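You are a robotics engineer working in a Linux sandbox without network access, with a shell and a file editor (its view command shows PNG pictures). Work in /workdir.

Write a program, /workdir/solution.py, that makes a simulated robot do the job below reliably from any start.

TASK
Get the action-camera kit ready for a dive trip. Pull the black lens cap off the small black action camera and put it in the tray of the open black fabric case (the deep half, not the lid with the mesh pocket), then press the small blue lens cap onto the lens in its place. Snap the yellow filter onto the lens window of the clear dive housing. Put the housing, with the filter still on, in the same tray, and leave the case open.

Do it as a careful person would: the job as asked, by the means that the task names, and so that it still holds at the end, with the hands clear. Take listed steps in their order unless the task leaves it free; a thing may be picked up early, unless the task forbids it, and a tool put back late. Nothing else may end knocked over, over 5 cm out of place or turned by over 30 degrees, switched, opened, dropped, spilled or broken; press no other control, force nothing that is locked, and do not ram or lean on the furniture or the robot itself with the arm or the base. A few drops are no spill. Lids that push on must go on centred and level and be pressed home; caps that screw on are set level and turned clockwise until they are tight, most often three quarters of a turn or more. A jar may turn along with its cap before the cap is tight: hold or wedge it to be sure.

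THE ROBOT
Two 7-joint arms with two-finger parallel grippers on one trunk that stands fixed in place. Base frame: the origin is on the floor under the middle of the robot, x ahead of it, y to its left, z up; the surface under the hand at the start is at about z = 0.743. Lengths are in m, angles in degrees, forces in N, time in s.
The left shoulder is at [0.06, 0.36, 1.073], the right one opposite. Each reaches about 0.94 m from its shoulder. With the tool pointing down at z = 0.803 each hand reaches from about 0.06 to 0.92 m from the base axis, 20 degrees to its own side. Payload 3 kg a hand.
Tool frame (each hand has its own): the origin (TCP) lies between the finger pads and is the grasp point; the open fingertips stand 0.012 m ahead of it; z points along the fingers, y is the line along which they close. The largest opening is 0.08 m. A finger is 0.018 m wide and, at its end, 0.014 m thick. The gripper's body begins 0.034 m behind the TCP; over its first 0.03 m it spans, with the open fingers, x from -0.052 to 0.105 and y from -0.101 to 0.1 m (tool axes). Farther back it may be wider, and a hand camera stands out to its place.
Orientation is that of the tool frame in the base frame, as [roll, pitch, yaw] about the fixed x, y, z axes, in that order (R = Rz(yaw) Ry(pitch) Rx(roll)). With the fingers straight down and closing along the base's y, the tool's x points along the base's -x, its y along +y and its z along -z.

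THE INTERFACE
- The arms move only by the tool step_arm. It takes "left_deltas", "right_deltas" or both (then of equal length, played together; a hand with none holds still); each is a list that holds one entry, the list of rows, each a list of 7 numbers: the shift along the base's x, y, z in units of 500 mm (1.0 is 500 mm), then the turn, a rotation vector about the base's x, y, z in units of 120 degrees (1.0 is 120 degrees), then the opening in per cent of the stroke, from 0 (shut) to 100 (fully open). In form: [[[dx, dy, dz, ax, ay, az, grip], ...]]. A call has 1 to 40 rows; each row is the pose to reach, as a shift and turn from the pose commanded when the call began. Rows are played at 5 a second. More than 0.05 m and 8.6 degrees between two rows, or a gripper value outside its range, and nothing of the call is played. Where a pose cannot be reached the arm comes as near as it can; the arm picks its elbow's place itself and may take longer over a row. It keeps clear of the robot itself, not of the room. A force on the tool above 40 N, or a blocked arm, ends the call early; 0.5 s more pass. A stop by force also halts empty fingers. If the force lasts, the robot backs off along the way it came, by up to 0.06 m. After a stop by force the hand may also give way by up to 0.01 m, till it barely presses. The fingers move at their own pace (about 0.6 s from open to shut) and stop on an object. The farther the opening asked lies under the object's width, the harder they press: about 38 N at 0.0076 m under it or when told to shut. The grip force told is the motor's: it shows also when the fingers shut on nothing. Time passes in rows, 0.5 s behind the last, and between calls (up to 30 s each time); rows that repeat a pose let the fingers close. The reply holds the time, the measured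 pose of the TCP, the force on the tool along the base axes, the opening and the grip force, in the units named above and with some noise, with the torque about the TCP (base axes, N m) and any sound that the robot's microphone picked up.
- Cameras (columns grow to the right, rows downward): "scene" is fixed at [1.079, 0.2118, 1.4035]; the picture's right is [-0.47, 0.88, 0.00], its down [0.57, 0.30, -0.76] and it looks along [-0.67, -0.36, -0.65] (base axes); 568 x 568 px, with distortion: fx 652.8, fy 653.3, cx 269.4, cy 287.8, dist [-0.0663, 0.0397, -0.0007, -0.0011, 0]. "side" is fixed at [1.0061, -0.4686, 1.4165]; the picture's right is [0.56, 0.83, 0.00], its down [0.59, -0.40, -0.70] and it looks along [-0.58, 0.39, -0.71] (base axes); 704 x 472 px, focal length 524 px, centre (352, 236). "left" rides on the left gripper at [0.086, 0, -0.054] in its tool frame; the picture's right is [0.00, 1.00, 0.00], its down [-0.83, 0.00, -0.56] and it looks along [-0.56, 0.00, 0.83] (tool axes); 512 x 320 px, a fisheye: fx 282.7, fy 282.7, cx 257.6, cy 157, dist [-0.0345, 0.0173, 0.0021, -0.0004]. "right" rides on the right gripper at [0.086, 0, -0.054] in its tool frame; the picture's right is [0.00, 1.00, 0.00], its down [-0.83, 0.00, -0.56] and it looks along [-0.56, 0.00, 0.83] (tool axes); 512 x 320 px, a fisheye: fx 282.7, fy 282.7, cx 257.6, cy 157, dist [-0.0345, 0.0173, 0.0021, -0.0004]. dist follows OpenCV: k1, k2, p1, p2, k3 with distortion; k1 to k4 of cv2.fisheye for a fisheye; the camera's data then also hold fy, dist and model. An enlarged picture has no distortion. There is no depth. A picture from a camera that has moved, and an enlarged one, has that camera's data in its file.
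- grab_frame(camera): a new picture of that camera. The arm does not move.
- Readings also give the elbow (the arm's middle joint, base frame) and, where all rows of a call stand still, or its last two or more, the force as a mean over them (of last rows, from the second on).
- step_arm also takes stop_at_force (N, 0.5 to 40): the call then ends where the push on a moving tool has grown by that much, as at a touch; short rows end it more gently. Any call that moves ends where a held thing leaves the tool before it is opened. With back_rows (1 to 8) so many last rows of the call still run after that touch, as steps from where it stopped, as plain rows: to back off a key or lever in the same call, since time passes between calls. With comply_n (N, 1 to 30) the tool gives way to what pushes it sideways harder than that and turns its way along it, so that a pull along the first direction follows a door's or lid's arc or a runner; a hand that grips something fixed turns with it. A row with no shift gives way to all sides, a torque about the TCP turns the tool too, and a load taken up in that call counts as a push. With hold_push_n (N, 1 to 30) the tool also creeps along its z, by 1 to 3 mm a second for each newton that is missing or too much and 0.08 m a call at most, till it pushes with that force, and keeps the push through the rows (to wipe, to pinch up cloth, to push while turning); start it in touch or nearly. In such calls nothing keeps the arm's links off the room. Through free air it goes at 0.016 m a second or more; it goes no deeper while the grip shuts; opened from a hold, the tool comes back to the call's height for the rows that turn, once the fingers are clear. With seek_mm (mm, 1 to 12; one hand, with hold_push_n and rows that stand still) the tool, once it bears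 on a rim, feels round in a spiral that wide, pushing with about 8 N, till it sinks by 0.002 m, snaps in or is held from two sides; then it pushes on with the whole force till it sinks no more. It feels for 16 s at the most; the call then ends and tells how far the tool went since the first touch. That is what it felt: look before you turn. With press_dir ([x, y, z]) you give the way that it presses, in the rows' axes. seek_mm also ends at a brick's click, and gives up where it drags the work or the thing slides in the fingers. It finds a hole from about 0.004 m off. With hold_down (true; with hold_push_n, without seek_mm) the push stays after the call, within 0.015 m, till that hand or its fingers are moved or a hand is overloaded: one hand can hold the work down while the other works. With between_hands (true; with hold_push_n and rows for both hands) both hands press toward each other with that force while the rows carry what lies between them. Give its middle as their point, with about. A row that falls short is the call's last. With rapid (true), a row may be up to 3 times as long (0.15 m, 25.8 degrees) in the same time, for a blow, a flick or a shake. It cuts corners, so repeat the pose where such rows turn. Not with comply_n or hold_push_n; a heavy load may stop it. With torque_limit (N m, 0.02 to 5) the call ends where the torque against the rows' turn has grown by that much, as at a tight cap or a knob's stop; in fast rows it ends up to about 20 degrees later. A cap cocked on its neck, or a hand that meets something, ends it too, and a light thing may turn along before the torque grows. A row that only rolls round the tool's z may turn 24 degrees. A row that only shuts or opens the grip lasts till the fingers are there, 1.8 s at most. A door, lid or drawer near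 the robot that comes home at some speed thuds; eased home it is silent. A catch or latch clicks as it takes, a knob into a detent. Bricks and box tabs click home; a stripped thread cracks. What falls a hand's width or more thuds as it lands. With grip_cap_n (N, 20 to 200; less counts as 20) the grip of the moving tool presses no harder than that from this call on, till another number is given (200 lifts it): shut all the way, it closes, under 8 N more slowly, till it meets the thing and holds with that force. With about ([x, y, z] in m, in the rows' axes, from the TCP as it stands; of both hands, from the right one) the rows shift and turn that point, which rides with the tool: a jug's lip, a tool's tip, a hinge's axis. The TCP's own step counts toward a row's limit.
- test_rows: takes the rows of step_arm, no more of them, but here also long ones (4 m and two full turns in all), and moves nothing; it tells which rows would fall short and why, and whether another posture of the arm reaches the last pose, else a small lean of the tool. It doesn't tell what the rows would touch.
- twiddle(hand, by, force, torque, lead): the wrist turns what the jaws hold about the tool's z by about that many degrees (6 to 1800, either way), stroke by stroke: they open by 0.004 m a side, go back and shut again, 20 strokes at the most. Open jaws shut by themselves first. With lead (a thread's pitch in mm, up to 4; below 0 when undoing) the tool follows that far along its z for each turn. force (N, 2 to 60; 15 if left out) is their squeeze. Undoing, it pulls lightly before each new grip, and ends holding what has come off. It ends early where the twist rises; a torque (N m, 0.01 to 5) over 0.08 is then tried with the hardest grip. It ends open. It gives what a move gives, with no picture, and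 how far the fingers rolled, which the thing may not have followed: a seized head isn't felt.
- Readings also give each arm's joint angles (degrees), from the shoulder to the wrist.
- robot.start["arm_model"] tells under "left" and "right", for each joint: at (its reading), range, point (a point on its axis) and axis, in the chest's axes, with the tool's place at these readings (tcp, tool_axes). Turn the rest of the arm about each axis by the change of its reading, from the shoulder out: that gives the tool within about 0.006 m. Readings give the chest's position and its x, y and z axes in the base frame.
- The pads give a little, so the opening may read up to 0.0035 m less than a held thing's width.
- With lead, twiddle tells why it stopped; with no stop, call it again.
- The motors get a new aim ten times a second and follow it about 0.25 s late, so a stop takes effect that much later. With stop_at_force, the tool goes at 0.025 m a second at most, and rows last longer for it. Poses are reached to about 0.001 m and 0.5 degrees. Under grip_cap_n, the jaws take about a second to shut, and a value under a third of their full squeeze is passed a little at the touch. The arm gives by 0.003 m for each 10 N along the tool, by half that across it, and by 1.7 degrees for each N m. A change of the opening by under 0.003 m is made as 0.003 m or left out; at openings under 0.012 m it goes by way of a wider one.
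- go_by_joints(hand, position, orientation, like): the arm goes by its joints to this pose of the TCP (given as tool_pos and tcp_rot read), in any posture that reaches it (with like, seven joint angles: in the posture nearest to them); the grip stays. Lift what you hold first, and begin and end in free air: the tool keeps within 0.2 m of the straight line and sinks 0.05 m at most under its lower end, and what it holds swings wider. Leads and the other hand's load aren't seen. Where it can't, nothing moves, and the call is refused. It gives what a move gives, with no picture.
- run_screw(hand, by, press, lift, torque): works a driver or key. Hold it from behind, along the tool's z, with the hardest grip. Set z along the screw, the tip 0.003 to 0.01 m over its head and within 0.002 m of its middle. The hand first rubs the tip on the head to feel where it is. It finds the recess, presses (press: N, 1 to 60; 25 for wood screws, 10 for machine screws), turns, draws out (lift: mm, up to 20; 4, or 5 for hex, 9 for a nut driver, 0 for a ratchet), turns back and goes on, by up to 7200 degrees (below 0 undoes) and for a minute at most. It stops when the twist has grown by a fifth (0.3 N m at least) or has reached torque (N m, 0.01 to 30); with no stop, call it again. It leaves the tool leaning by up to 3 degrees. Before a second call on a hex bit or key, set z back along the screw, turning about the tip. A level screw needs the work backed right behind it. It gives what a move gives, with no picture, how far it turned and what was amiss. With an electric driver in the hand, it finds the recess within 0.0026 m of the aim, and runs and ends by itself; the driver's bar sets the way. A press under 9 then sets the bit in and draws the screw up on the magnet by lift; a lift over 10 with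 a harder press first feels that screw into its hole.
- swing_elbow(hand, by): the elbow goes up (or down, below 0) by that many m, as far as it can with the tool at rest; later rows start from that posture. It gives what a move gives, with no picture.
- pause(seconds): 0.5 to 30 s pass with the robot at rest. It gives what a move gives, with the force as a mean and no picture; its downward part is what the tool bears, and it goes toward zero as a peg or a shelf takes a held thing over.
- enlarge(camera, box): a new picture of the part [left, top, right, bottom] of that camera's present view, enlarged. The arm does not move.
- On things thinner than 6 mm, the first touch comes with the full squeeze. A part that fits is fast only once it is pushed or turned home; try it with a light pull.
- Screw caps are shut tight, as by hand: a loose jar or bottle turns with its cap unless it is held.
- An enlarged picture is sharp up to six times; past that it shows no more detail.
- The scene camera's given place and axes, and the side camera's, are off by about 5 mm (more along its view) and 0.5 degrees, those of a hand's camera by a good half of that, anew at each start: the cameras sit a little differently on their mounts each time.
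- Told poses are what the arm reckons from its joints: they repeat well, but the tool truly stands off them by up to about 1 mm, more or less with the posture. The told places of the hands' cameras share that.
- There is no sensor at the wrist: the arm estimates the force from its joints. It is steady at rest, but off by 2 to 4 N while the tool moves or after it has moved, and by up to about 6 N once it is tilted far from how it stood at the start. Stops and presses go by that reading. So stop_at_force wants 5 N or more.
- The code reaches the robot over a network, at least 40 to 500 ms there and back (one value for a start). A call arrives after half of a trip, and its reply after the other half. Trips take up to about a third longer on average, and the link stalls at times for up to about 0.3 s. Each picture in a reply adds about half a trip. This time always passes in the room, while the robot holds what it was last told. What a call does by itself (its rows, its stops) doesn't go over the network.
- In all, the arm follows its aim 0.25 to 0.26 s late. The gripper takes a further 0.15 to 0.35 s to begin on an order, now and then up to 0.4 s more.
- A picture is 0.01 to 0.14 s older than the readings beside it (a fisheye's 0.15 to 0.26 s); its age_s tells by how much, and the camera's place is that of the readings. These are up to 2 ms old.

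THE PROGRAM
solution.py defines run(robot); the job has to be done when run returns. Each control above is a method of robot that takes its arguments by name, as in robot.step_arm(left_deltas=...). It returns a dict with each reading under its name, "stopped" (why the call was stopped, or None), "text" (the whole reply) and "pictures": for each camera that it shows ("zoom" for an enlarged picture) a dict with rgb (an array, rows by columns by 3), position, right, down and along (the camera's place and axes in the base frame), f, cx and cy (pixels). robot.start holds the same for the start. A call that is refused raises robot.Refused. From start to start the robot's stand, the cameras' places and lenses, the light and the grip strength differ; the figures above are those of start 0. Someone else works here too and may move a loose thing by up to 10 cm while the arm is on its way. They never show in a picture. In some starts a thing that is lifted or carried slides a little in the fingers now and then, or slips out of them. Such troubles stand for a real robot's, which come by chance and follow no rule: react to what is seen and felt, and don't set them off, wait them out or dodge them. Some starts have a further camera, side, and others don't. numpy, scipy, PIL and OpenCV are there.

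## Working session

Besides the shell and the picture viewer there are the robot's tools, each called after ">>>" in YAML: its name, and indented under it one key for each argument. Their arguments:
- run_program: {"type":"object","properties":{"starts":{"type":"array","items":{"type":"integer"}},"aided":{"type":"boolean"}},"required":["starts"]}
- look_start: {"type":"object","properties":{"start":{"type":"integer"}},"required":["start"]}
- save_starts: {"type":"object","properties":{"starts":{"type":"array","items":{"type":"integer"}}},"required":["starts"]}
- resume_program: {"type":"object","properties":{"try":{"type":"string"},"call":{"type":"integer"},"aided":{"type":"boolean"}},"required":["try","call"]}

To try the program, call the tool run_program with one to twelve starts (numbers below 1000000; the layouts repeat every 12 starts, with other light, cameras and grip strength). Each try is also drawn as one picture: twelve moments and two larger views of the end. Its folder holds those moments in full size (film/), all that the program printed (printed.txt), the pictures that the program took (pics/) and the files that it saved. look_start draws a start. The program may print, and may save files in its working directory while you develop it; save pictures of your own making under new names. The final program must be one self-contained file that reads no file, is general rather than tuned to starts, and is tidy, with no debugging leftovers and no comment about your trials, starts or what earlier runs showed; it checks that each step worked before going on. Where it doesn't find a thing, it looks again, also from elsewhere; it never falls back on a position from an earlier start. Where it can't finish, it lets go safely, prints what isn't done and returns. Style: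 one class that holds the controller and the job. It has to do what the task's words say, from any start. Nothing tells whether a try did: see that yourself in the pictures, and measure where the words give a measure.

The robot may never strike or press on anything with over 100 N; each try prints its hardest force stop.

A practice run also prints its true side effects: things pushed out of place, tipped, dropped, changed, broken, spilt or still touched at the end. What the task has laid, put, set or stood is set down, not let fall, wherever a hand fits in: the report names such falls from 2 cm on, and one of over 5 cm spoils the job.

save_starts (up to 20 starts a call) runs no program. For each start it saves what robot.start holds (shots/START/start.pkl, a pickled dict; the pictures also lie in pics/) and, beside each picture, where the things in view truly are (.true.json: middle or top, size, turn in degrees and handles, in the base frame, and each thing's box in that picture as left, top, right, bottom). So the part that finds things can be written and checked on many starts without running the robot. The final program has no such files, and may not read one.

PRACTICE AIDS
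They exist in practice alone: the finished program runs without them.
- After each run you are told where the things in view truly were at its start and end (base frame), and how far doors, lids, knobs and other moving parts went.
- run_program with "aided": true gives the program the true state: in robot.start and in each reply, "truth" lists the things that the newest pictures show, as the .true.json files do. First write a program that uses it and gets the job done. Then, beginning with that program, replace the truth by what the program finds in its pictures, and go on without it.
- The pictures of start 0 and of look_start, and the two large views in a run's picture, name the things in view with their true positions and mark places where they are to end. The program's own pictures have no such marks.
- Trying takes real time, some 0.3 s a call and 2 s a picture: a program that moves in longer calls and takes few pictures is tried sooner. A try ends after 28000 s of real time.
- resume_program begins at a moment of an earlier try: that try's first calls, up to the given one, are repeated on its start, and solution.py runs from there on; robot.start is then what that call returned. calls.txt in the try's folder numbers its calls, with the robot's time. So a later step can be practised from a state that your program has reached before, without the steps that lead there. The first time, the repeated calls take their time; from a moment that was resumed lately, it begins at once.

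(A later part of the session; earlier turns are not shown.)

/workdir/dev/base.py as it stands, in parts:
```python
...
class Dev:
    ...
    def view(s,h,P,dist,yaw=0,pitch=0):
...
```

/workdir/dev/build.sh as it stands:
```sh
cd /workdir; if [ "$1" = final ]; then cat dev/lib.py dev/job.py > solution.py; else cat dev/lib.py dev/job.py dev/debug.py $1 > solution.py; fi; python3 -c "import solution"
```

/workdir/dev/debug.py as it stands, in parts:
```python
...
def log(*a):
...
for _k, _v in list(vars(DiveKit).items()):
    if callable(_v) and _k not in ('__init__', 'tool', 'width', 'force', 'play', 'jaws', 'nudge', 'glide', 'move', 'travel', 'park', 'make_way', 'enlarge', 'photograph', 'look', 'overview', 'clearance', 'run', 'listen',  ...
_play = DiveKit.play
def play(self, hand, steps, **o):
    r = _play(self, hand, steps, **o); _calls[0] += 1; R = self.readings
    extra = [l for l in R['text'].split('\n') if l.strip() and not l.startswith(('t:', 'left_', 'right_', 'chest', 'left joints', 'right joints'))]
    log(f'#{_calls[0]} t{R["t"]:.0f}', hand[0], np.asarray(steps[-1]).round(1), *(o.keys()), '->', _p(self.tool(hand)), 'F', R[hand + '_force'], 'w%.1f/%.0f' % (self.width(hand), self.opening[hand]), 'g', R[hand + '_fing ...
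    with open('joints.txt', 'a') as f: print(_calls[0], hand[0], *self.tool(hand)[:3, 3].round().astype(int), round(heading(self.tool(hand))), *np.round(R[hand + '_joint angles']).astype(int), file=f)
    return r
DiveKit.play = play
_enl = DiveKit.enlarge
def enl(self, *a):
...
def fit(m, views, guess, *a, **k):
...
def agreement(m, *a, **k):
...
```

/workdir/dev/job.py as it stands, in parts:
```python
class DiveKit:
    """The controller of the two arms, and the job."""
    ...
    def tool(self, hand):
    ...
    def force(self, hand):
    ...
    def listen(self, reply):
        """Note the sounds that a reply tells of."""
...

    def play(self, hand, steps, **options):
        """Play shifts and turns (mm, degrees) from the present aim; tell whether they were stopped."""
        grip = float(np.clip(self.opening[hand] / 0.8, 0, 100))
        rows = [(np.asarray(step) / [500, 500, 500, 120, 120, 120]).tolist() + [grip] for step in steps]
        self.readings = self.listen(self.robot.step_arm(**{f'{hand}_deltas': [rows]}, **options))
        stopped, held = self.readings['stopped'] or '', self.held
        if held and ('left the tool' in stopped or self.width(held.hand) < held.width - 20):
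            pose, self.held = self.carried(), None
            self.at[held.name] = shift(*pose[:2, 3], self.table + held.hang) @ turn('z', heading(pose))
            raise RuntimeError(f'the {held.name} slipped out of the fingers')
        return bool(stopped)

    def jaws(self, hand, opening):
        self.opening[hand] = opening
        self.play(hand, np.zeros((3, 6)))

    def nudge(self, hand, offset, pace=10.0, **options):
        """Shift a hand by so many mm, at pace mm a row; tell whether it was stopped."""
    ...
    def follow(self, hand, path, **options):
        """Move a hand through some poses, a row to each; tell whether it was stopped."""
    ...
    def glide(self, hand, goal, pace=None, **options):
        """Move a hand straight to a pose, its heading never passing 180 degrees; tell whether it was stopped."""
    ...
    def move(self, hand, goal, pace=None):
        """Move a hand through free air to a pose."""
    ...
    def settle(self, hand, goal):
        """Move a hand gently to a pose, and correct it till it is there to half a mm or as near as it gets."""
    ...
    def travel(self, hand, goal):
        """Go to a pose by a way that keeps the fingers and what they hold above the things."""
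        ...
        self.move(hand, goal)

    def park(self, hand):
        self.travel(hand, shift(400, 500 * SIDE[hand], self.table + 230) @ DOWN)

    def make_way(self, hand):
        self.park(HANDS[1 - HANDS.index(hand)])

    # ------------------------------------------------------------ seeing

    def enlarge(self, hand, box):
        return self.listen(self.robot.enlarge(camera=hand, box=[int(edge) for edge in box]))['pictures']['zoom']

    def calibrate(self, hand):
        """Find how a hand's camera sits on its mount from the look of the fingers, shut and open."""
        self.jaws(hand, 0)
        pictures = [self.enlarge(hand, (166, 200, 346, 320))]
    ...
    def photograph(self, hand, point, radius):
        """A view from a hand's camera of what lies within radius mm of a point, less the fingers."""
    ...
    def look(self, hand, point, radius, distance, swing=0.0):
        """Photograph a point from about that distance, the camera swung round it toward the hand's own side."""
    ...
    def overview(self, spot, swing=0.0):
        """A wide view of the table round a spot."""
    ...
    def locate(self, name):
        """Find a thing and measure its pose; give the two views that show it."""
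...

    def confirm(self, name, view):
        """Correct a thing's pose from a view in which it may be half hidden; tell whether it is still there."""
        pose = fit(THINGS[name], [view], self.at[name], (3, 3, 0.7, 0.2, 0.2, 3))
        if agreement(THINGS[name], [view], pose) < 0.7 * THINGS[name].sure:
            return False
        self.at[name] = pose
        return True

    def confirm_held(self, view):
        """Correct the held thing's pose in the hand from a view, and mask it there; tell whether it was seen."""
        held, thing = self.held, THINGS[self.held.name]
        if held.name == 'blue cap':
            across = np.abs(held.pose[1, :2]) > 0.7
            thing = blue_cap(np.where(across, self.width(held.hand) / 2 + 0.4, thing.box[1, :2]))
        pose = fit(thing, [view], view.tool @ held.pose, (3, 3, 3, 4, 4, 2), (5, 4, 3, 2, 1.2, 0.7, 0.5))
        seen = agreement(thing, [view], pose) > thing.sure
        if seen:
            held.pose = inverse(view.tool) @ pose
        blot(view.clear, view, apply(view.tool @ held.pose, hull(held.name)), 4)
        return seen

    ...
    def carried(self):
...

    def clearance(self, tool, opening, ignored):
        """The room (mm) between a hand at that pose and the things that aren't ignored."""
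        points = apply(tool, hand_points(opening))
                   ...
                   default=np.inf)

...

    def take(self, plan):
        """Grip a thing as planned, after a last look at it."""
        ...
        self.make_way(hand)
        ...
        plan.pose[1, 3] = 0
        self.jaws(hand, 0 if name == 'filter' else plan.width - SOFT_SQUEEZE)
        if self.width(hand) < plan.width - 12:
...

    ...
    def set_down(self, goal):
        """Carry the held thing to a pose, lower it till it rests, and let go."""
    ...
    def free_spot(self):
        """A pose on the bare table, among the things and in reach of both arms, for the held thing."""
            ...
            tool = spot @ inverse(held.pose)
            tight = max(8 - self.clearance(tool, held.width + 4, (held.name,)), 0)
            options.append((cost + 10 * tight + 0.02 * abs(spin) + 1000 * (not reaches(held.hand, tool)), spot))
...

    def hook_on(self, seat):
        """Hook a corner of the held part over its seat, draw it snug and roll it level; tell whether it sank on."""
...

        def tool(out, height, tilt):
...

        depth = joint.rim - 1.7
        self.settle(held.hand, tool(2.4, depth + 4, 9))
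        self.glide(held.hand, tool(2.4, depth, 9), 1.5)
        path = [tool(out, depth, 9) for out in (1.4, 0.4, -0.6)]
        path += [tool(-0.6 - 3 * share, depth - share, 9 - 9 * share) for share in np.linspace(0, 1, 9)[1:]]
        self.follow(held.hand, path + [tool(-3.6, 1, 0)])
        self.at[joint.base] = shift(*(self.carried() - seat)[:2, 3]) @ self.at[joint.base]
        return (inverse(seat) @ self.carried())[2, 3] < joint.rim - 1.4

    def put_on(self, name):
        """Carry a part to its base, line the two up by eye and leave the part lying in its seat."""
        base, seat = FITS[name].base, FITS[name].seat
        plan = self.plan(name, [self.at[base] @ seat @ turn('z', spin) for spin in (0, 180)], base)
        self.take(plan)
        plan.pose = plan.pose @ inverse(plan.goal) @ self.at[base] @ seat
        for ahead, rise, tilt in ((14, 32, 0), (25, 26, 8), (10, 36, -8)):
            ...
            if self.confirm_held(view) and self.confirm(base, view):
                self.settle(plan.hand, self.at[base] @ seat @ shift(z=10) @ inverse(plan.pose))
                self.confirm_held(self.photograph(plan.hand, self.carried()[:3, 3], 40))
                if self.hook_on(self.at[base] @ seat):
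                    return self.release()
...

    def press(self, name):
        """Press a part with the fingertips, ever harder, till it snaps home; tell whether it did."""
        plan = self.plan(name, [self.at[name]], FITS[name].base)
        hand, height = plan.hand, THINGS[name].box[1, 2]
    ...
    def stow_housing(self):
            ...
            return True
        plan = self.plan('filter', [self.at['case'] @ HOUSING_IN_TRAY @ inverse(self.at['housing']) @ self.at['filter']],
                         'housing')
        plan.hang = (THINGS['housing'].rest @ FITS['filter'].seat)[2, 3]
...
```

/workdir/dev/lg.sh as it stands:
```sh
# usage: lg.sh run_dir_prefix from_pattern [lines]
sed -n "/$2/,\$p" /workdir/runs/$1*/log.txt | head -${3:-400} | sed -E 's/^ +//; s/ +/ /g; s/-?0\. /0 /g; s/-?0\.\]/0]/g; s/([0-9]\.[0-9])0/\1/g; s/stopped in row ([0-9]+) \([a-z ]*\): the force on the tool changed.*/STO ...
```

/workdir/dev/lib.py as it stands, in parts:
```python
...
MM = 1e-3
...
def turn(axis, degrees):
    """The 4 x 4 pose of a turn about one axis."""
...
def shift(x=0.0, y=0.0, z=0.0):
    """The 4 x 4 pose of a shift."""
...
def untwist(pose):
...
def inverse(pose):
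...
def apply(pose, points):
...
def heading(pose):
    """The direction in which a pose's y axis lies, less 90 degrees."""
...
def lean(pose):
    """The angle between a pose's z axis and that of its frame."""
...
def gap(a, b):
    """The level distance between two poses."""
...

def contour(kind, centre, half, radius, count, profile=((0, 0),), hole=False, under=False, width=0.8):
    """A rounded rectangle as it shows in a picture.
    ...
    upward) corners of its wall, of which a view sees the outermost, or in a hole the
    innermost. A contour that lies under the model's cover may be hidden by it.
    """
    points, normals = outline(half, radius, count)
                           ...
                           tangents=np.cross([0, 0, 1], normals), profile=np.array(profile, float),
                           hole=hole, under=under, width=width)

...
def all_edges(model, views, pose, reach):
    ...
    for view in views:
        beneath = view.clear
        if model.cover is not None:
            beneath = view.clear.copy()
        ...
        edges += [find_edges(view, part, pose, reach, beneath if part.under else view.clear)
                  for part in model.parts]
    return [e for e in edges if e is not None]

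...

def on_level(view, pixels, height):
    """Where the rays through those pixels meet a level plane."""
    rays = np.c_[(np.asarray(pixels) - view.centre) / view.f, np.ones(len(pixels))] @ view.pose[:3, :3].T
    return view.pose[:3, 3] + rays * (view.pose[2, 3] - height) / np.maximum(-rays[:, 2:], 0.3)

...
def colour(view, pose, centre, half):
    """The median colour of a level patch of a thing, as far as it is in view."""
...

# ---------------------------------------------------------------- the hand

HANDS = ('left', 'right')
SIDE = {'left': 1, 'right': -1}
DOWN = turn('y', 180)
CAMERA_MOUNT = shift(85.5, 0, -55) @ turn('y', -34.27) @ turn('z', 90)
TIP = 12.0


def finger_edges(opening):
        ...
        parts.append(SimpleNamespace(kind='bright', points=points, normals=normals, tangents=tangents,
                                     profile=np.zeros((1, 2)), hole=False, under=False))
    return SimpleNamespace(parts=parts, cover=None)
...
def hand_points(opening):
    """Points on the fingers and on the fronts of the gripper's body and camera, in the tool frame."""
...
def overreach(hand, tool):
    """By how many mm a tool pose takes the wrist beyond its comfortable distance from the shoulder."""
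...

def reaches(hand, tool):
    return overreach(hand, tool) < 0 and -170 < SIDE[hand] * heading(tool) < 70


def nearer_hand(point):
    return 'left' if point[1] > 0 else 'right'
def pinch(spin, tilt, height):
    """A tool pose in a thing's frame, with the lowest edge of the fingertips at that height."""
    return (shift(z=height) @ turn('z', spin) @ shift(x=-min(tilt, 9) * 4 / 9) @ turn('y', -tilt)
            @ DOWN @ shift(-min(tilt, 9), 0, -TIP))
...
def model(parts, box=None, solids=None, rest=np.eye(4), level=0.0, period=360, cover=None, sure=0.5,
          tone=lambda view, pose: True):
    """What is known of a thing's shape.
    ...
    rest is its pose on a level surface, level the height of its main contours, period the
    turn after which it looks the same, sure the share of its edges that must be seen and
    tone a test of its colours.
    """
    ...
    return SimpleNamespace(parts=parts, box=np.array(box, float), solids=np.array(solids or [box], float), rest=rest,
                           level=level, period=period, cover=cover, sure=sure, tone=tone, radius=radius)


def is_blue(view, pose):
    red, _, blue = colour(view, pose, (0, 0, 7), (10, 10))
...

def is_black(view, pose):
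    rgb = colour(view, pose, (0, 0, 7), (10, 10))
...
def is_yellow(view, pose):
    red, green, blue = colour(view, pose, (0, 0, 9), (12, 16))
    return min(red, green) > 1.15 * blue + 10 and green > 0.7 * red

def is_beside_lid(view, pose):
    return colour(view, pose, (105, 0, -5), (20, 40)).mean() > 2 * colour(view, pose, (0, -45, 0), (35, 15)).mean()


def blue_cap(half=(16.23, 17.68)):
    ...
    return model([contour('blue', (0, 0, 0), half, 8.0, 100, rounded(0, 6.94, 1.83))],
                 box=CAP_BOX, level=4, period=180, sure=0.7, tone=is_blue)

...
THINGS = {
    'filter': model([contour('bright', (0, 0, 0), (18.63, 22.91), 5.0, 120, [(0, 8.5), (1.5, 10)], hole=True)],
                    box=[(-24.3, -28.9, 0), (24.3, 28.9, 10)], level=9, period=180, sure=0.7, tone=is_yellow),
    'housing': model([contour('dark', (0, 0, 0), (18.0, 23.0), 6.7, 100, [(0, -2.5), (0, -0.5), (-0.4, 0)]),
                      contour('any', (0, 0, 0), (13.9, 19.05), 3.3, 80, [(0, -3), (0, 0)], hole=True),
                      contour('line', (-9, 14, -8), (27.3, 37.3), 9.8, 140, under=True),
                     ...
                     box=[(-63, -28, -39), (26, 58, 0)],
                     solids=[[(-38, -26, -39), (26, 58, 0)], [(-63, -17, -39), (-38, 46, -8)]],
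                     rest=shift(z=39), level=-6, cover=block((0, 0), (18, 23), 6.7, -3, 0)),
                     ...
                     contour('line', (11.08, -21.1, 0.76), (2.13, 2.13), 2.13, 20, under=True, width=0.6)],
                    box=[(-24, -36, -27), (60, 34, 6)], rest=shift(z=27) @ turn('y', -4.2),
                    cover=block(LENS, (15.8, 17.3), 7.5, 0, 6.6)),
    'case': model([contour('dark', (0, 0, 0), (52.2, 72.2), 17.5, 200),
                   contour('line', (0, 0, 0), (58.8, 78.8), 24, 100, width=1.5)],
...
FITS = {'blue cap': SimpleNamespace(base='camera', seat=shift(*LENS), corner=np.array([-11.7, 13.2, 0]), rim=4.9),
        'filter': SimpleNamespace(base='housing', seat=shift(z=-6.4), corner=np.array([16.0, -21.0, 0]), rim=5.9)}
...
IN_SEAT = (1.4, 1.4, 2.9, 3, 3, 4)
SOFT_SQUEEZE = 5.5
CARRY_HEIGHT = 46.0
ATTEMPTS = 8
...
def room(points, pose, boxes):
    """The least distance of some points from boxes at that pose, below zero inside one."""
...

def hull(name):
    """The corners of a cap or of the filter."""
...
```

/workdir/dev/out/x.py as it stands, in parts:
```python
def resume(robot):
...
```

>>> run_program:
  starts: [7,8]
  aided: true

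```text
start 7: the program ran to its end; ended at 427 s after 263 calls; force stops 0; side effects: none; picture: runs/021_start7/film.png
truly, at the start (base frame, m): action camera middle [0.623, -0.159, 0.751], turned -90.0 degrees; clear dive housing middle [0.583, 0.038, 0.757], turned -88.0 degrees; black storage case tray top [0.747, -0.069, 0.739], turned -77.0 degrees; camera power button middle [0.632, -0.18, 0.762], slid to -0.0 (shut 0.0, open 0.001); camera battery door middle [0.622, -0.193, 0.748], turned to 0.2 degrees (shut 0.0, open 90.0); thumb screw middle [0.723, -0.321, 0.741], turned -58.0 degrees; yellow dive filter middle [0.575, 0.179, 0.739], turned -88.0 degrees; camera record button middle [0.599, -0.176, 0.746], slid to -0.0 (shut 0.0, open 0.001); mount thumb screw middle [0.658, -0.182, 0.751], turned to 0.0 degrees (shut 0.0, open 180.0); black lens cap middle [0.614, -0.143, 0.765], turned -90.0 degrees; tilting camera mount middle [0.655, -0.159, 0.75], turned -90.0 degrees; mount buckle middle [0.67, -0.161, 0.751], turned to 0.0 degrees (shut 0.0, open 50.0); fitted adhesive base middle [0.677, -0.159, 0.752], turned -93.0 degrees; housing latch middle [0.589, 0.081, 0.747], turned to -0.0 degrees (shut 0.0, open 80.0); housing thumb screw middle [0.552, 0.051, 0.75], turned to 0.0 degrees (shut 0.0, open 180.0); housing buckle middle [0.543, 0.026, 0.75], turned to 0.0 degrees (shut 0.0, open -50.0)
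truly, at the end (base frame, m): action camera middle [0.625, -0.161, 0.751], turned -90.0 degrees; clear dive housing middle [0.746, -0.043, 0.762], turned -77.0 degrees; black storage case tray top [0.748, -0.07, 0.739], turned -77.0 degrees; parcel scale tare button middle [0.662, 0.577, 0.753], slid to -0.0 (shut 0.0, open 0.002); blue storage case zip middle [0.724, 0.322, 0.76], slid to 0.104 (shut 0.104, open 0.0); thumb screw middle [0.723, -0.321, 0.741], turned -58.0 degrees; parcel scale middle [0.746, 0.636, 0.743], turned -88.0 degrees; camera battery door middle [0.625, -0.196, 0.748], turned to 0.2 degrees (shut 0.0, open 90.0); camera record button middle [0.601, -0.178, 0.746], slid to -0.0 (shut 0.0, open 0.001); camera power button middle [0.635, -0.182, 0.762], slid to -0.0 (shut 0.0, open 0.001); blue storage case lid middle [0.791, 0.372, 0.793], turned to -0.0 degrees (shut 0.0, open 180.0)
truly, parts that move: camera power button slides from 0 (shut) to 1 (open) mm: -0 at the start, -0 to -0 on the way, -0 at the end; camera battery door turns from 0 (shut) to 90 (open) degrees: 0.2 at the start, 0.2 to 0.2 on the way, 0.2 at the end; camera record button slides from 0 (shut) to 1 (open) mm: -0 at the start, -0 to -0 on the way, -0 at the end; mount thumb screw turns from 0 (shut) to 180 (open) degrees: 0 at the start, 0 to 0 on the way, 0 at the end; mount buckle turns from 0 (shut) to 50 (open) degrees: 0 at the start, 0 to 0.1 on the way, 0.1 at the end; housing latch turns from 0 (shut) to 80 (open) degrees: -0 at the start, -0 to -0 on the way, -0 at the end; housing thumb screw turns from 0 (shut) to 180 (open) degrees: 0 at the start, 0 to 0 on the way, 0 at the end; housing buckle turns from 0 (shut) to -50 (open) degrees: 0 at the start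, 0 to 0 on the way, -0 at the end

start 8: the program ran to its end; ended at 419 s after 251 calls; force stops 0; side effects: none; picture: runs/021_start8/film.png
truly, at the start (base frame, m): action camera middle [0.668, -0.078, 0.766], turned -87.0 degrees; clear dive housing middle [0.616, 0.116, 0.772], turned -84.0 degrees; black storage case tray top [0.787, 0.019, 0.754], turned -74.0 degrees; camera record button middle [0.645, -0.097, 0.761], slid to -0.0 (shut 0.0, open 0.001); camera power button middle [0.679, -0.099, 0.777], slid to -0.0 (shut 0.0, open 0.001); camera battery door middle [0.669, -0.113, 0.763], turned to 0.2 degrees (shut 0.0, open 90.0); black lens cap middle [0.659, -0.063, 0.78], turned -87.0 degrees; yellow dive filter middle [0.6, 0.256, 0.754], turned -84.0 degrees; mount thumb screw middle [0.704, -0.1, 0.766], turned to 0.0 degrees (shut 0.0, open 180.0); tilting camera mount middle [0.7, -0.077, 0.765], turned -87.0 degrees; housing latch middle [0.619, 0.159, 0.762], turned to -0.0 degrees (shut 0.0, open 80.0); housing thumb screw middle [0.585, 0.127, 0.765], turned to 0.0 degrees (shut 0.0, open 180.0); mount buckle middle [0.716, -0.077, 0.766], turned to 0.0 degrees (shut 0.0, open 50.0); housing record button middle [0.654, 0.137, 0.765], slid to -0.0 (shut 0.0, open 0.003); blue lens cap middle [0.545, 0.008, 0.753], turned -84.0 degrees; fitted adhesive base middle [0.722, -0.075, 0.767], turned -90.0 degrees
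truly, at the end (base frame, m): action camera middle [0.671, -0.081, 0.766], turned -86.0 degrees; clear dive housing middle [0.614, 0.118, 0.772], turned -85.0 degrees; black storage case tray top [0.787, 0.019, 0.754], turned -74.0 degrees; parcel scale tare button middle [0.662, 0.659, 0.768], slid to -0.0 (shut 0.0, open 0.002); blue storage case zip middle [0.739, 0.407, 0.775], slid to 0.104 (shut 0.104, open 0.0); blue storage case lid middle [0.803, 0.462, 0.808], turned to -0.0 degrees (shut 0.0, open 180.0)
truly, parts that move: camera record button slides from 0 (shut) to 1 (open) mm: -0 at the start, -0 to -0 on the way, -0 at the end; camera power button slides from 0 (shut) to 1 (open) mm: -0 at the start, -0 to -0 on the way, -0 at the end; camera battery door turns from 0 (shut) to 90 (open) degrees: 0.2 at the start, 0.2 to 0.2 on the way, 0.2 at the end; mount thumb screw turns from 0 (shut) to 180 (open) degrees: 0 at the start, 0 to 0 on the way, 0 at the end; housing latch turns from 0 (shut) to 80 (open) degrees: -0 at the start, -0 to -0 on the way, -0 at the end; housing thumb screw turns from 0 (shut) to 180 (open) degrees: 0 at the start, 0 to 0 on the way, 0 at the end; mount buckle turns from 0 (shut) to 50 (open) degrees: 0 at the start, 0 to 0.1 on the way, 0.1 at the end; housing record button slides from 0 (shut) to 3 (open) mm: -0 at the start, -0 to -0 on the way, -0 at the end
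Not done: put the housing in the tray (the left hand does not get to where it is needed).
```

```bash
cd /workdir && python3 dev/sm.py 021 700; for h in l r; do grep " $h " runs/021_start8/joints.txt | awk 'NR==1||($9-p)^2>100||($8*q<0){print; p=$9} {q=$8}' | head -24; done
```

```text
start7 #263 t427 pull_cap;pop@-3N;stow_cap*2;put_on blue;seat[-0.6 -0.1 2.0 0.7 0.3 0.4];snap@15N;seat[-0.5 0.0 1.0 0.9 0.8 0.5];put_on filter;nohook*2;seat[-0.4 0.1 0.8 0.5 0.3 -0.0];snap@22N;seat[-0.2 0.2 0.4 0.0 0.5 0.2];stow_housing;seat[0.0 -0.0 -0.1 -0.4 0.1 0.4 ];stow_housing;seat[-0.0 0.0 -0.0 0.5 0.3 0.5]
start8 #251 t419 pull_cap;pop@-2N;stow_cap*2;put_on blue;seat[-0.4 0.2 2.5 1. 0.9 -0.2];snap@9N;seat[-0.5 0.4 1.4 0.8 0.4 -0.1 ];put_on filter;seat[0.1 0.0 1.3 -0.2 -0.1 0.5];snap@21N;seat[-0.2 0.1 0.5 -0.0 0.2 0.7];stow_housing;!#215 the left hand does not get to where it is needed;stow_housing;!#220 the left hand does not get to where it is needed;stow_housing;!#225 the left hand does not get to where it is needed;stow_housing;!#230 the left hand does not get to where it is needed;stow_housing;!#235 the left hand does not get to where it is needed;stow_housing;!#240 the left hand does not get to where it is needed;stow_housing;!#245 the left hand does not get to where it is needed;stow_housing;!#250 the le
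1 l 560 300 944 0 6 3 1 135 0 42 7
14 l 510 260 958 0 9 -5 4 143 0 42 12
16 l 510 89 958 0 18 5 13 130 -2 45 32
20 l 400 500 974 0 -11 -24 -12 159 -7 45 -17
36 l 650 -2 840 -87 15 39 16 104 8 26 -67
52 l 614 13 807 3 63 42 -29 113 21 17 26
60 l 399 499 977 0 31 -40 -56 156 -40 56 7
66 l 761 39 931 -40 45 57 -36 60 32 72 -28
78 l 400 500 978 0 118 30 -138 157 26 50 -42
95 l 762 38 928 -40 47 59 -41 60 36 73 -29
99 l 400 500 978 0 113 33 -134 157 30 52 -45
113 l 549 8 838 -40 80 40 -46 113 42 44 -31
121 l 399 500 979 0 115 32 -136 157 28 51 -44
161 l 601 254 837 -40 140 -35 -130 124 -44 40 0
167 l 622 113 906 -40 149 -43 -118 110 -46 57 12
174 l 599 254 762 6 141 -48 -133 120 -60 40 55
191 l 631 106 825 6 152 -56 -121 106 -60 56 64
211 l 742 51 914 -33 164 -84 -90 68 -85 92 18
251 l 399 500 978 1 56 -82 -71 151 -69 92 29
7 r 560 -300 943 0 8 3 -1 135 0 41 7
13 r 400 -500 973 0 -8 -24 -16 158 -9 45 -16
21 r 670 -140 958 0 15 24 5 103 -3 53 22
25 r 510 -230 958 0 13 -4 3 142 0 42 16
28 r 664 -80 874 40 17 34 9 100 -7 46 -11
32 r 608 -98 838 93 -40 54 58 123 -18 18 -75
51 r 400 -500 979 0 -149 39 124 156 -39 56 7
61 r 664 -80 875 40 -121 -42 140 99 33 52 -35
65 r 400 -499 978 0 -64 -32 43 157 28 50 -43
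79 r 617 10 838 3 -107 -51 134 96 44 53 5
94 r 400 -500 978 0 -71 -36 51 156 34 53 -48
100 r 767 -12 839 40 -135 -70 140 51 40 70 -27
112 r 400 -499 977 0 -83 -46 62 155 47 62 -58
122 r 664 -80 873 40 -106 -56 119 97 56 62 -45
160 r 399 -500 978 0 -82 -46 61 155 47 61 -57
```

```bash
cd /workdir && sh dev/lg.sh 021_start7 "> put_on filter" 70 150 | grep -v "^<.*plan\|^> loc\|^> plan\|^> take" | sed -n '9,62p'
```

```text
#174 t286 l [ 0.5 0.3 -0.1 0 0 0 ] -> (574.5 178.6 747.8 | h1.9 t-0.2,0.0) F [0.3 2.3 0.5] w67.8/68 g 0.1 
#175 view 39 left
fit filter [39] (575.19 178.43 734.44 | h2.29 t0.05,-0.19) d [ 0.85 -0.11 -0.27 0.02 0.13 0.07] agree [1.0]
#176 t288 l [0 0 0 0 0 0] -> (574.3 178.3 747.9 | h1.9 t-0.4,-0.3) F [0.2 0.9 1.9] w57.6/0 g 37.5 
#177 t290 l [ 0 0 45.5 0 0 0 ] -> (574.1 178.5 793.0 | h1.9 t-0.4,-0.3) F [-0.1 -0.1 -0.4] w57.6/0 g 38.3 
#178 t292 l [ 40 -152.6 19.8 0.5 0.5 0.1] -> (614.6 25.5 813.2 | h1.9 t0.1,0.2) F [-0.1 -0.5 -0.2] w57.6/0 g 38.0 
#179 view 40 left
fit filter [40] (614.82 25.81 799.81 | h2.32 t-0.79,0.37) d [-0.11 0.03 -0.22 0.45 0.5 0.01] agree [1.0]
fit housing [40] (600.39 25.07 773.74 | h2.4 t-0.16,0.01) d [-0.17 -0.39 -0.13 -0.04 -0.12 0 ] agree [0.87]
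> settle left (599.75 25.08 790.92 | h2.0 t-0.49,-0.25)
#180 t294 l [-14.8 -0.4 -22.3 -0.4 -0.6 0.1] G -> (599.4 25.9 790.6 | h2.0 t-0.1,-0.3) F [-0.6 -0.1 -0.3] w57.6/0 g 38.3 
#181 t295 l [ 0.3 -0.7 0.3 0 0 0 ] -> (600.1 24.9 790.7 | h2.0 t-0.1,-0.3) F [-0.3 0.9 -0.1] w57.6/0 g 38.0 
#182 view 41 left
fit filter [41] (600.51 25.28 777.35 | h2.41 t-0.31,-0.04) d [-0.01 0 -0.03 -0.01 -0.23 0 ] agree [1.0]
> hook_on (600.37 25.07 767.34 | h2.4 t-0.16,0.01)
> settle left (603.4 21.79 793.14 | h1.66 t6.13,6.06)
#183 t297 l [ 3.3 -3.1 2.4 6.2 6.5 0 ] G -> (603.2 21.7 793.6 | h1.76 t5.9,6.17) F [0.3 -0.2 1.3] w57.3/0 g 37.0 
#184 t298 l [ 0.2 0.1 -4.5 -0.1 0.2 -0.1] -> (603.6 21.7 792.9 | h1.55 t6.2,5.96) F [-2.5 1.5 9.8] w57.3/0 g 36.8 
#185 t301 l [ -6.5 5.8 -10.9 -6. -6.7 0.1] -> (601.2 24.1 792.6 | h2.09 t-0.9,-0.6) F [0.0 -1.2 24.0] w57.3/0 g 37.4 
< hook_on False
#186 t304 l [ 0 0 16. 0 0 0] -> (596.7 27.6 793.7 | h2.1 t-0.2,-0.3) F [0.8 1.1 -1.9] w57.3/0 g 36.0 
#187 t305 l [29.7 -2.7 13.4 -0.2 7.9 -0.1] -> (626.2 25.0 807.8 | h1.95 t7.8,-0.4) F [-0.3 0.5 -0.1] w57.3/0 g 37.4 
#188 view 42 left
fit filter [42] (624.75 25.55 789.53 | h1.76 t-10.14,1.15) d [ 0.39 0.16 -4.79 1.29 1.92 -0.38] agree [1.0]
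fit housing [42] (598.26 24.58 773.72 | h2.27 t-0.13,0.02) d [-3.67 0.72 -0.03 0.02 -0.03 -0.13] agree [0.48]
> settle left (596.67 24.79 795.68 | h2.23 t-2.22,-1.51)
#189 t307 l [-29.5 -0.2 -12.1 -0.7 -10.1 0.4] G -> (597.1 24.8 795.2 | h2.25 t-2.3,-1.3) F [0.3 -0.3 0.5] w57.3/0 g 36.5 
#190 view 43 left
fit filter [43] (598.74 25.1 777.22 | h2.25 t-0.04,0.19) d [ 0.04 0.02 -0.02 0 0.02 -0.01] agree [1.0]
> hook_on (598.24 24.59 767.32 | h2.27 t-0.13,0.02)
> settle left (600.75 20.96 797.97 | h2.05 t4.12,4.85)
#191 t309 l [ 3.7 -3.8 2.8 5.9 6.7 0 ] G -> (600.5 20.9 798.1 | h1.97 t4.0,4.69) F [0.3 1.6 0.6] w57.3/0 g 36.8 
#192 t310 l [ 0.2 0.1 -4.1 0.2 0.1 0.1] -> (600.6 21.0 794.3 | h2.53 t4.2,5.09) F [-0.4 -0.2 -0.4] w57.3/0 g 37.1 
#193 t314 l [-6.6 6.2 -7.6 -6.3 -6.7 -0.5] -> (595.7 26.2 792.7 | h2.04 t-2.4,-1.4) F [1.2 0.8 11.9] w57.3/0 g 36.6 
< hook_on False
#194 t316 l [ 0 0 16. 0 0 0] -> (594.7 27.1 802.0 | h2.03 t-2.4,-1.7) F [0.6 -0.6 -0.1] w57.3/0 g 37.2 
#195 t317 l [11.1 -0.5 20.1 0.5 -7.8 0.4] -> (605.5 26.4 822.3 | h2.28 t-9.9,-1.28) F [-0.2 -0.3 -2.0] w57.3/0 g 36.7 
#196 view 44 left
fit filter [44] (609.16 26.55 804.75 | h2.47 t7.3,0.21) d [-0.17 -0.02 0.1 0.01 0.26 0 ] agree [1.0]
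fit housing [44] (597.34 28.73 773.54 | h2.43 t-0.13,0.04) d [ 0.04 2.69 -0.18 0.02 0 0.15] agree [0.84]
> settle left (595.79 28.93 795.41 | h2.4 t-2.5,-1.5)
#197 t319 l [ -9.7 2.5 -26.9 -0.5 7.4 -0.1] G -> (595.6 29.3 795.7 | h2.44 t-2.8,-1.3) F [0.5 -0.7 0.7] w57.3/0 g 37.1 
#198 view 45 left
fit filter [45] (597.39 29.69 777.77 | h2.45 t0.28,0.22) d [ 0.15 0.02 -0.08 -0.01 -0.1 -0.01] agree [1.0]
> hook_on (597.32 28.74 767.14 | h2.43 t-0.13,0.04)
> settle left (599.81 25.11 797.77 | h2.21 t3.96,4.87)
#199 t321 l [ 4.2 -4.2 2.1 5.9 7. 0 ] G -> (600.0 25.6 797.6 | h2.16 t4.0,4.89) F [-0.9 1.8 0.2] w57.3/0 g 36.2 
#200 t322 l [-0.2 -0.4 0.1 0 0 0 ] -> (599.7 24.5 797.9 | h2.16 t4.0,4.89) F [0.5 -0.6 -0.7] w57.3/0 g 37.0 
#201 t323 l [ 0.1 0.5 -0.1 0 0 0 ] -> (599.7 24.6 797.8 | h2.16 t4.0,4.89) F [0.5 -0.4 -0.8] w57.3/0 g 36.6 
#202 t324 l [ 0.1 0.5 -4. 0 0 0 ] -> (600.1 25.2 793.8 | h2.16 t4.0,4.89) F [-0.6 0.6 0.1] w57.3/0 g 36.5 
#203 t328 l [-7.1 6.1 -7.3 -6.1 -6.7 0.1] -> (592.8 31.7 787.0 | h2.32 t-2.4,-1.9) F [0.1 -0.6 1.3] w57.3/0 g 37.1 
< hook_on True
> release
#204 t329 l [0 0 0 0 0 0] -> (592.8 31.5 785.9 | h2.32 t-2.4,-1.9) F [0.3 0.8 1.6] w61.4/62 g 0.2 
```

```bash
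cd /workdir && cp dev/job.py dev/out/job_v2.py && cp dev/lib.py dev/out/lib_v2.py && cat > dev/ed.py <<'E'
class Ed:
    def __init__(s,f): s.f='/workdir/dev/'+f; s.s=open(s.f).read()
    def rep(s,a,b,n=1):
        assert s.s.count(a)>=1 and (n==0 or s.s.count(a)==n),(s.s.count(a),a); s.s=s.s.replace(a,b); return s
    def cut(s,a,b,new):
        i=s.s.index(a); j=s.s.index(b,i+1); s.s=s.s[:i]+new+s.s[j:]; return s
    def save(s): open(s.f,'w').write(s.s)
E
cd dev && python3 - <<'E'
from ed import Ed
L=Ed('lib.py')
L.rep("hole=False, under=False, width=0.8):","hole=False, under=False, width=0.8, face=0):")
L.rep("innermost. A contour that lies under the model's cover may be hidden by it.\n","innermost. A contour that lies under the model's cover may be hidden by it, and one\n    whose face is 1 or -1 shows only from above or from below.\n")
L.rep("hole=hole, under=under, width=width)","hole=hole, under=under, width=width, face=face)")
L.rep("hole=False, under=False))","hole=False, under=False, face=0))")
L.rep("""        beneath = view.clear
        if""","""        beneath, height = view.clear, apply(inverse(pose), view.pose[:3, 3])[2]
        if""")
L.rep("""                  for part in model.parts]
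    return [e""","""                  for part in model.parts if part.face * height >= 0]
    return [e""")
L.rep('''def on_level(view, pixels, height):
    """Where the rays through those pixels meet a level plane."""
    rays = np.c_[(np.asarray(pixels) - view.centre) / view.f, np.ones(len(pixels))] @ view.pose[:3, :3].T
''','''def support(model, views, pose):
    """The agreement of the worst of the views with a pose, when each may be off by a little."""
    alone = [fit(model, [view], pose, (2, 2, 1, 1, 1, 1), (1.5, 1, 0.7, 0.5)) for view in views]
    return min(agreement(model, [view], own) * (gap(own, pose) < 2.5) for view, own in zip(views, alone))


def sight_lines(view, pixels):
    return np.c_[(np.asarray(pixels) - view.centre) / view.f, np.ones(len(pixels))] @ view.pose[:3, :3].T


def on_level(view, pixels, height):
    """Where the rays through those pixels meet a level plane."""
    rays = sight_lines(view, pixels)
''')
L.rep('''# ---------------------------------------------------------------- the hand
''','''def patch_poses(model, view, table):
    """Rough poses, at any slant and either way up, that would explain the patches of a thing's colour in a view."""
    mask = (model.hue(cv2.blur(view.rgb, (3, 3)) + 4) * view.clear).astype(np.uint8)
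    patches = sorted(cv2.findContours(mask, cv2.RETR_LIST, cv2.CHAIN_APPROX_SIMPLE)[0], key=cv2.contourArea)[-6:]
    area = np.ptp(model.parts[0].points[:, :2], axis=0).prod()
    slants = [np.eye(4)] + [turn('z', way) @ turn('x', tilt) for tilt in (22, 45, 68) for way in range(0, 360, 45)]
    for patch, slant in product(patches, slants):
        rays = sight_lines(view, patch[:, 0]) @ slant[:3, :3]
        if len(rays) < 8 or rays[:, 2].max() > -0.35:
            continue
        centre, sides, angle = cv2.minAreaRect(np.float32(rays[:, :2] / -rays[:, 2:]))
        middle = view.pose[:3, 3] + slant[:3, :3] @ [*centre, -1] * np.sqrt(area / (np.prod(sides) + 1e-9))
        if -15 < middle[2] - table < 75:
            for spin, flip in product((0, 90), (0, 180)):
                yield shift(*middle) @ slant @ turn('z', angle + spin) @ turn('x', flip) @ shift(z=-model.level)


def detect_by_colour(model, views, table):
    """The pose, however the thing lies, that all the views show best."""
    poses = [fit(model, views, guess, (5, 5, 8, 20, 20, 10), (5, 4, 3, 2, 1.5, 1))
             for guess in patch_poses(model, views[-1], table)]
    poses = sorted(poses, key=lambda pose: -agreement(model, views, pose, 0.8))
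    poses = [pose for pose in poses if lean(pose) < 90][:5] + [pose for pose in poses if lean(pose) > 90][:5]
    best, best_share = None, model.sure
    for pose in poses:
        share = support(model, views, pose)
        if share > best_share and model.tone(views[-1], pose):
            best, best_share = pose, share
    return best


# ---------------------------------------------------------------- the hand
''')
L.cut("def reaches(","def nearer_hand",'''def reaches(hand, tool):
    return overreach(hand, tool) < 0 and -170 < SIDE[hand] * heading(tool) < 70 and lean(tool) > 130


''')
L.cut("    return (shift(z=height) @ turn('z', spin)","\n\n\n# ---",'''    edge = np.clip(tilt, -9, 9)
    return shift(z=height) @ turn('z', spin) @ shift(x=-edge * 4 / 9) @ turn('y', -tilt) @ DOWN @ shift(-edge, 0, -TIP)''')
L.rep("tone=lambda view, pose: True):","tone=lambda view, pose: True, hue=None):")
L.rep('''sure the share of its edges that must be seen and
    tone a test of its colours.''','''sure the share of its edges that must be seen, tone
    a test of its look at a pose and hue a test of a colour that only it has.''')
L.rep("tone=tone, radius=radius)","tone=tone, hue=hue, radius=radius)")
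L.cut("def is_blue(","def is_black",'''def blue_hue(rgb):
    return rgb[..., 2] > 1.4 * rgb[..., 0] + 8


def yellow_hue(rgb):
    return (rgb[..., :2].min(axis=-1) > 1.15 * rgb[..., 2] + 10) & (rgb[..., 1] > 0.7 * rgb[..., 0])


def is_blue(view, pose):
    return blue_hue(colour(view, pose, (0, 0, 7), (10, 10)))


''')
L.cut("    red, green, blue = colour(view, pose, (0, 0, 9)","\n\n\ndef is_beside",'''    return yellow_hue(colour(view, pose, (0, 0, 9), (12, 16)))''')
L.rep("tone=is_blue)","tone=is_blue, hue=blue_hue)").rep("tone=is_yellow),","tone=is_yellow, hue=yellow_hue),")
L.rep("solids=[[(-38, -26, -39), (26, 58, 0)], [(-63, -17, -39), (-38, 46, -8)]],","""solids=[[(-18, -23, -39), (18, 23, 0)], [(-38, -26, -39), (26, 58, -7)],
                             [(-63, -17, -39), (-38, 46, -8)]],""")
L.rep("box=[(-24, -36, -27), (60, 34, 6)], rest","""box=[(-24, -36, -27), (60, 34, 6)],
                    solids=[[(-22, -1, -27), (9, 32, 5)], [(-24, -36, -27), (40, 34, 0)], [(40, -22, -27), (60, 22, 6)]],
                    rest""")
L.rep("TIP = 12.0\n","TIP = 12.0\nPARK_JOINTS = [-22, -23, 0, 159, 0, 45, -22]\n")
L.save()

J=Ed('job.py')
J.cut("    def park(self, hand):","    # ------------------------------------------------------------ seeing",'''    def swing_to(self, hand, goal, like):
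        """Go to a pose high over the table by the joints, in the posture nearest to those angles."""
        angles = Rotation.from_matrix(goal[:3, :3]).as_euler('xyz', degrees=True)
        self.read(self.robot.go_by_joints(hand=hand, position=(goal[:3, 3] * MM).tolist(),
                                          orientation=angles.tolist(), like=like))

    def splay(self, hand):
        """How far the upper arm is twisted from the posture with the elbow on top."""
        return abs(self.readings[f'{hand}_joint angles'][2])

    def park(self, hand):
        goal = shift(400, 500 * SIDE[hand], self.table + 230) @ DOWN
        self.travel(hand, goal)
        if self.splay(hand) > 25:
            self.swing_to(hand, goal, PARK_JOINTS)

    def make_way(self, hand):
        """Park the other hand, and this one too if its arm needs straightening."""
        self.park(OTHER[hand])
        if self.splay(hand) > 70:
            self.park(hand)

''')
J.cut("    def play(self, hand, steps","    def jaws",'''    def read(self, reply):
        """Take the readings after a move and check that what was held still is; tell whether it was stopped."""
        self.readings = self.listen(reply)
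        stopped, held = reply['stopped'] or '', self.held
        if held and ('left the tool' in stopped or self.width(held.hand) < held.width - 20):
            self.at[held.name], self.held = self.carried(), None
            self.at[held.name][2, 3] = self.table + held.hang
            raise RuntimeError(f'the {held.name} slipped out of the fingers')
        return bool(stopped)

    def play(self, hand, steps, **options):
        """Play shifts and turns (mm, degrees) from the present aim; tell whether they were stopped."""
        grip = float(np.clip(self.opening[hand] / 0.8, 0, 100))
        rows = [(np.asarray(step) / [500, 500, 500, 120, 120, 120]).tolist() + [grip] for step in steps]
        return self.read(self.robot.step_arm(**{f'{hand}_deltas': [rows]}, **options))

''')
J.cut("    def clearance(","    def take(",'''    def tightness(self, tool, opening, name):
        """By how many mm a hand at that pose comes too near to the table and to all things but the one named."""
        points = apply(shift(z=3) @ tool, hand_points(opening))
        rooms = [room(points, pose, THINGS[other].solids) for other, pose in self.at.items() if other != name]
        return sum(max(4 - space, 0) for space in rooms + [points[:, 2].min() + 3 - self.table])

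    def plan(self, name, goals=None, tilts=range(0, 25, 4)):
        """Choose the hand, the grasp and the one of the goals that are best for carrying a thing."""
        start, size = self.at[name], THINGS[name].box[1]
        top = np.eye(4) if lean(start) < 90 else shift(z=size[2]) @ turn('y', 180)
        options = []
        for hand, goal, spin, tilt, height in product(HANDS, goals or [start], (0, 90, 180, 270), tilts, (1.0, 3.5)):
            grasp, width = top @ pinch(spin, tilt, height), 2 * size[0 if spin % 180 else 1]
            ends = [start @ grasp, goal @ grasp]
            if all(reaches(hand, end) for end in ends):
                tight = self.tightness(ends[0], width + 10, name) + self.tightness(ends[1], width + 4, name)
                cost = (abs(tilt) + 10 * tight + 8 * height + 0.1 * sum(abs(heading(end)) for end in ends)
                        + 0.1 * (spin % 180) + 0.02 * max(overreach(hand, end) for end in ends))
                options.append(SimpleNamespace(name=name, hand=hand, grasp=grasp, pose=inverse(grasp), width=width,
                                               origin=start, goal=goal, hang=0.0, cost=cost))
        if not options:
            raise RuntimeError(f'no arm reaches far enough to carry the {name}')
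        return min(options, key=lambda option: option.cost)

''')
J.rep("tight = max(8 - self.clearance(tool, held.width + 4, (held.name,)), 0)","tight = self.tightness(tool, held.width + 10, held.name)")
J.rep("for spin in (0, 180)], base)","for spin in (0, 180)])").rep("self.plan(name, [self.at[name]], FITS[name].base)","self.plan(name)")
J.rep("""@ self.at['filter']],
                         'housing')""","@ self.at['filter']])")
J.cut("    def confirm(self","    def confirm_held",'''    def confirm(self, name, view):
        """Correct a thing's pose from a view in which it may be half hidden; tell whether it is still there."""
        thing = THINGS[name]
        poses = [fit(thing, [view], self.at[name] @ shift(x, y), (3, 3, 0.7, 0.2, 0.2, 3))
                 for x, y in ((0, 0), (4, 4), (-4, 4), (-4, -4), (4, -4))]
        shares = [agreement(thing, [view], pose) - 0.02 * gap(pose, self.at[name]) for pose in poses]
        if max(shares) < 0.7 * thing.sure:
            return False
        self.at[name] = poses[int(np.argmax(shares))]
        return True

''')
J.cut("        depth = joint.rim - 1.7","    def put_on",'''        depth = joint.rim - 1.7
        self.glide(held.hand, tool(2.4, depth + 8, 9), 5, stop_at_force=10)
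        self.confirm_held(self.photograph(held.hand, self.carried()[:3, 3], 40))
        self.settle(held.hand, tool(2.4, depth + 4, 9))
        idle = self.force(held.hand)
        self.glide(held.hand, tool(2.4, depth, 9), 1.5)
        if (self.force(held.hand) - idle)[2] > 6:
            return False
        path = [tool(out, depth, 9) for out in (1.4, 0.4, -0.6)]
        path += [tool(-0.6 - 3 * share, depth - share, 9 - 9 * share) for share in np.linspace(0, 1, 9)[1:]]
        self.follow(held.hand, path + [tool(-3.6, 1, 0)])
        self.at[joint.base] = shift(*(self.carried() - seat)[:2, 3]) @ self.at[joint.base]
        return (inverse(seat) @ self.carried())[2, 3] < joint.rim - 1.4

''')
J.rep("""                self.settle(plan.hand, self.at[base] @ seat @ shift(z=10) @ inverse(plan.pose))
                self.confirm_held(self.photograph(plan.hand, self.carried()[:3, 3], 40))
""","")
J.rep("    def hook_on(self, seat):",'''    def turn_over(self):
        """Pass the held part, which is upside down, to the other hand, which takes it from its top."""
        held, giver, taker = self.held, self.held.hand, OTHER[self.held.hand]
        inward = np.array([0, SIDE[giver], 0])
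        facing = {hand: turn('x', -90 * SIDE[hand]) @ turn('z', -45 * SIDE[hand] * way) @ DOWN
                  for hand, way in ((giver, 1), (taker, -1))}
        self.park(giver)
        try:
            self.swing_to(giver, shift(450, 0, self.table + 230) @ facing[giver], PARK_JOINTS)
            self.confirm_held(self.photograph(giver, self.carried()[:3, 3], 40))
            grasp = max((pinch(spin, 0, 0) for spin in (0, 90, 180, 270)),
                        key=lambda grasp: (self.carried() @ grasp)[:3, 0] @ facing[taker][:3, 0])
            width = 2 * THINGS[held.name].box[1] @ np.abs(grasp[:3, 1])
            self.jaws(taker, width + 14)
            self.swing_to(taker, shift(*-200 * inward) @ self.carried() @ grasp, PARK_JOINTS)
            self.move(taker, shift(*-30 * inward) @ self.carried() @ grasp)
            self.settle(taker, self.carried() @ grasp)
            self.jaws(taker, squeeze(held.name, width))
            self.held = SimpleNamespace(name=held.name, hand=taker, pose=inverse(grasp), width=width, origin=None, hang=0.0)
            self.jaws(giver, held.width + 14)
        finally:
            self.nudge(giver, 200 * inward, 30)
            for hand in (giver, taker):
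                self.swing_to(hand, shift(450, 300 * SIDE[hand], self.table + 230) @ DOWN, PARK_JOINTS)
        self.park(giver)

    def lay_flat(self, name):
        """Take a part however it lies, and lay it on the bare table with its top up."""
        self.take(self.plan(name, tilts=range(-16, 49, 8)))
        if lean(self.at[name]) > 90:
            self.turn_over()
        self.set_down(self.free_spot())

    def hook_on(self, seat):''')
J.rep("self.jaws(hand, 0 if name == 'filter' else plan.width - SOFT_SQUEEZE)","self.jaws(hand, squeeze(name, plan.width))")
J.save()
L=Ed('lib.py')
L.rep("SIDE = {'left': 1, 'right': -1}\n","SIDE = {'left': 1, 'right': -1}\nOTHER = {'left': 'right', 'right': 'left'}\n")
L.rep("SOFT_SQUEEZE = 5.5\n","")
L.rep("def hull(name):",'''def squeeze(name, width):
    """The opening that holds a part of that width: the filter is hard, the caps are soft."""
    return 0 if name == 'filter' else width - 5.5


def hull(name):''')
L.save()
D=Ed('debug.py')
D.rep("'clearance',","'tightness', 'splay', 'read', 'swing_to',")
D.rep("_enl = DiveKit.enlarge","""_sw = DiveKit.swing_to
def sw(self, hand, goal, like):
    _calls[0] += 1; j = self.readings[hand + '_joint angles']; _sw(self, hand, goal, like); R = self.readings
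    log(f'#{_calls[0]} t{R["t"]:.0f} swing', hand[0], np.round(j).astype(int), np.round(R[hand + '_joint angles']).astype(int), 'err', untwist(inverse(goal) @ self.tool(hand)).round(1), 'F', R[hand + '_force'], R['stopped'] or '')
DiveKit.swing_to = sw
_enl = DiveKit.enlarge""")
D.rep("r = _play(self, hand, steps, **o); _calls[0] += 1;","_calls[0] += 1; r = _play(self, hand, steps, **o);")
D.save()
E
cd /workdir; grep -n "> mate blue" -B2 -A4 runs/021_start8/log.txt | head -12 | cut -c1-100
cat > dev/x4.py <<'E'
def run(robot):
  s=resume(robot)
  try:
    for name in ('blue cap','filter'):
        s.locate(name); home=s.at[name]
        s.take(s.plan(name))
        flip=shift(z=THINGS[name].box[1,2])@turn('y',180)
        s.held.pose=s.held.pose@flip
        keep=DiveKit.confirm_held; DiveKit.confirm_held=lambda self,v: True
        s.turn_over()
        s.set_down(s.free_spot())
        DiveKit.confirm_held=keep
        p=s.at[name][:3,3]; h=nearer_hand(p)
        s.overview(p[:2]); s.look(h,p,55,165,40); s.look(h,p,45,135,0)
  except Exception: log(traceback.format_exc())
E
grep "view 21" -B6 runs/021_start8/log.txt | grep "#" | cut -c1-60
```

```text
201-  < is_in_tray True
202-< stow_cap True
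203:> mate blue cap
204-  > locate blue cap
205-    > measure blue cap (545.91 10.47 744.85 | h6.01 t-0.05,-0.03) 0
206-      #111 t226 r [ 0.   0.  26.5  0.   0.  -0. ] -> (761.10 3.00 839.10 | h99.70 t-0.20,-0.20) 
207-      #112 t230 r [-361.1 -503.   139.1   -0.     0.3  -99.7] -> (400.20 -499.20 977.30 | h0.30 
--
266-      #141 t275 r [ 0.  0. 30.  0.  0.  0.] -> (658.70 -66.60 821.00 | h3.57 t-3.90,-0.40) F [1.
267-< mate False
268:> mate blue cap
269-  > locate blue cap
      #104 view 20 right
      #105 t216 r [ 0.  0. 29.  0. -0.  0.] -> (775.00 -20.9
      #106 t220 r [-14.9   8.    0.4  -0.3  -0.3 140. ] -> (
      #107 view 21 right
```

```bash
cd /workdir; grep "view 6 " runs/021_start8/log.txt; python3 dev/mk.py 021_start8 6 dev/x4.py
```

```text
      #29 view 6 right
```

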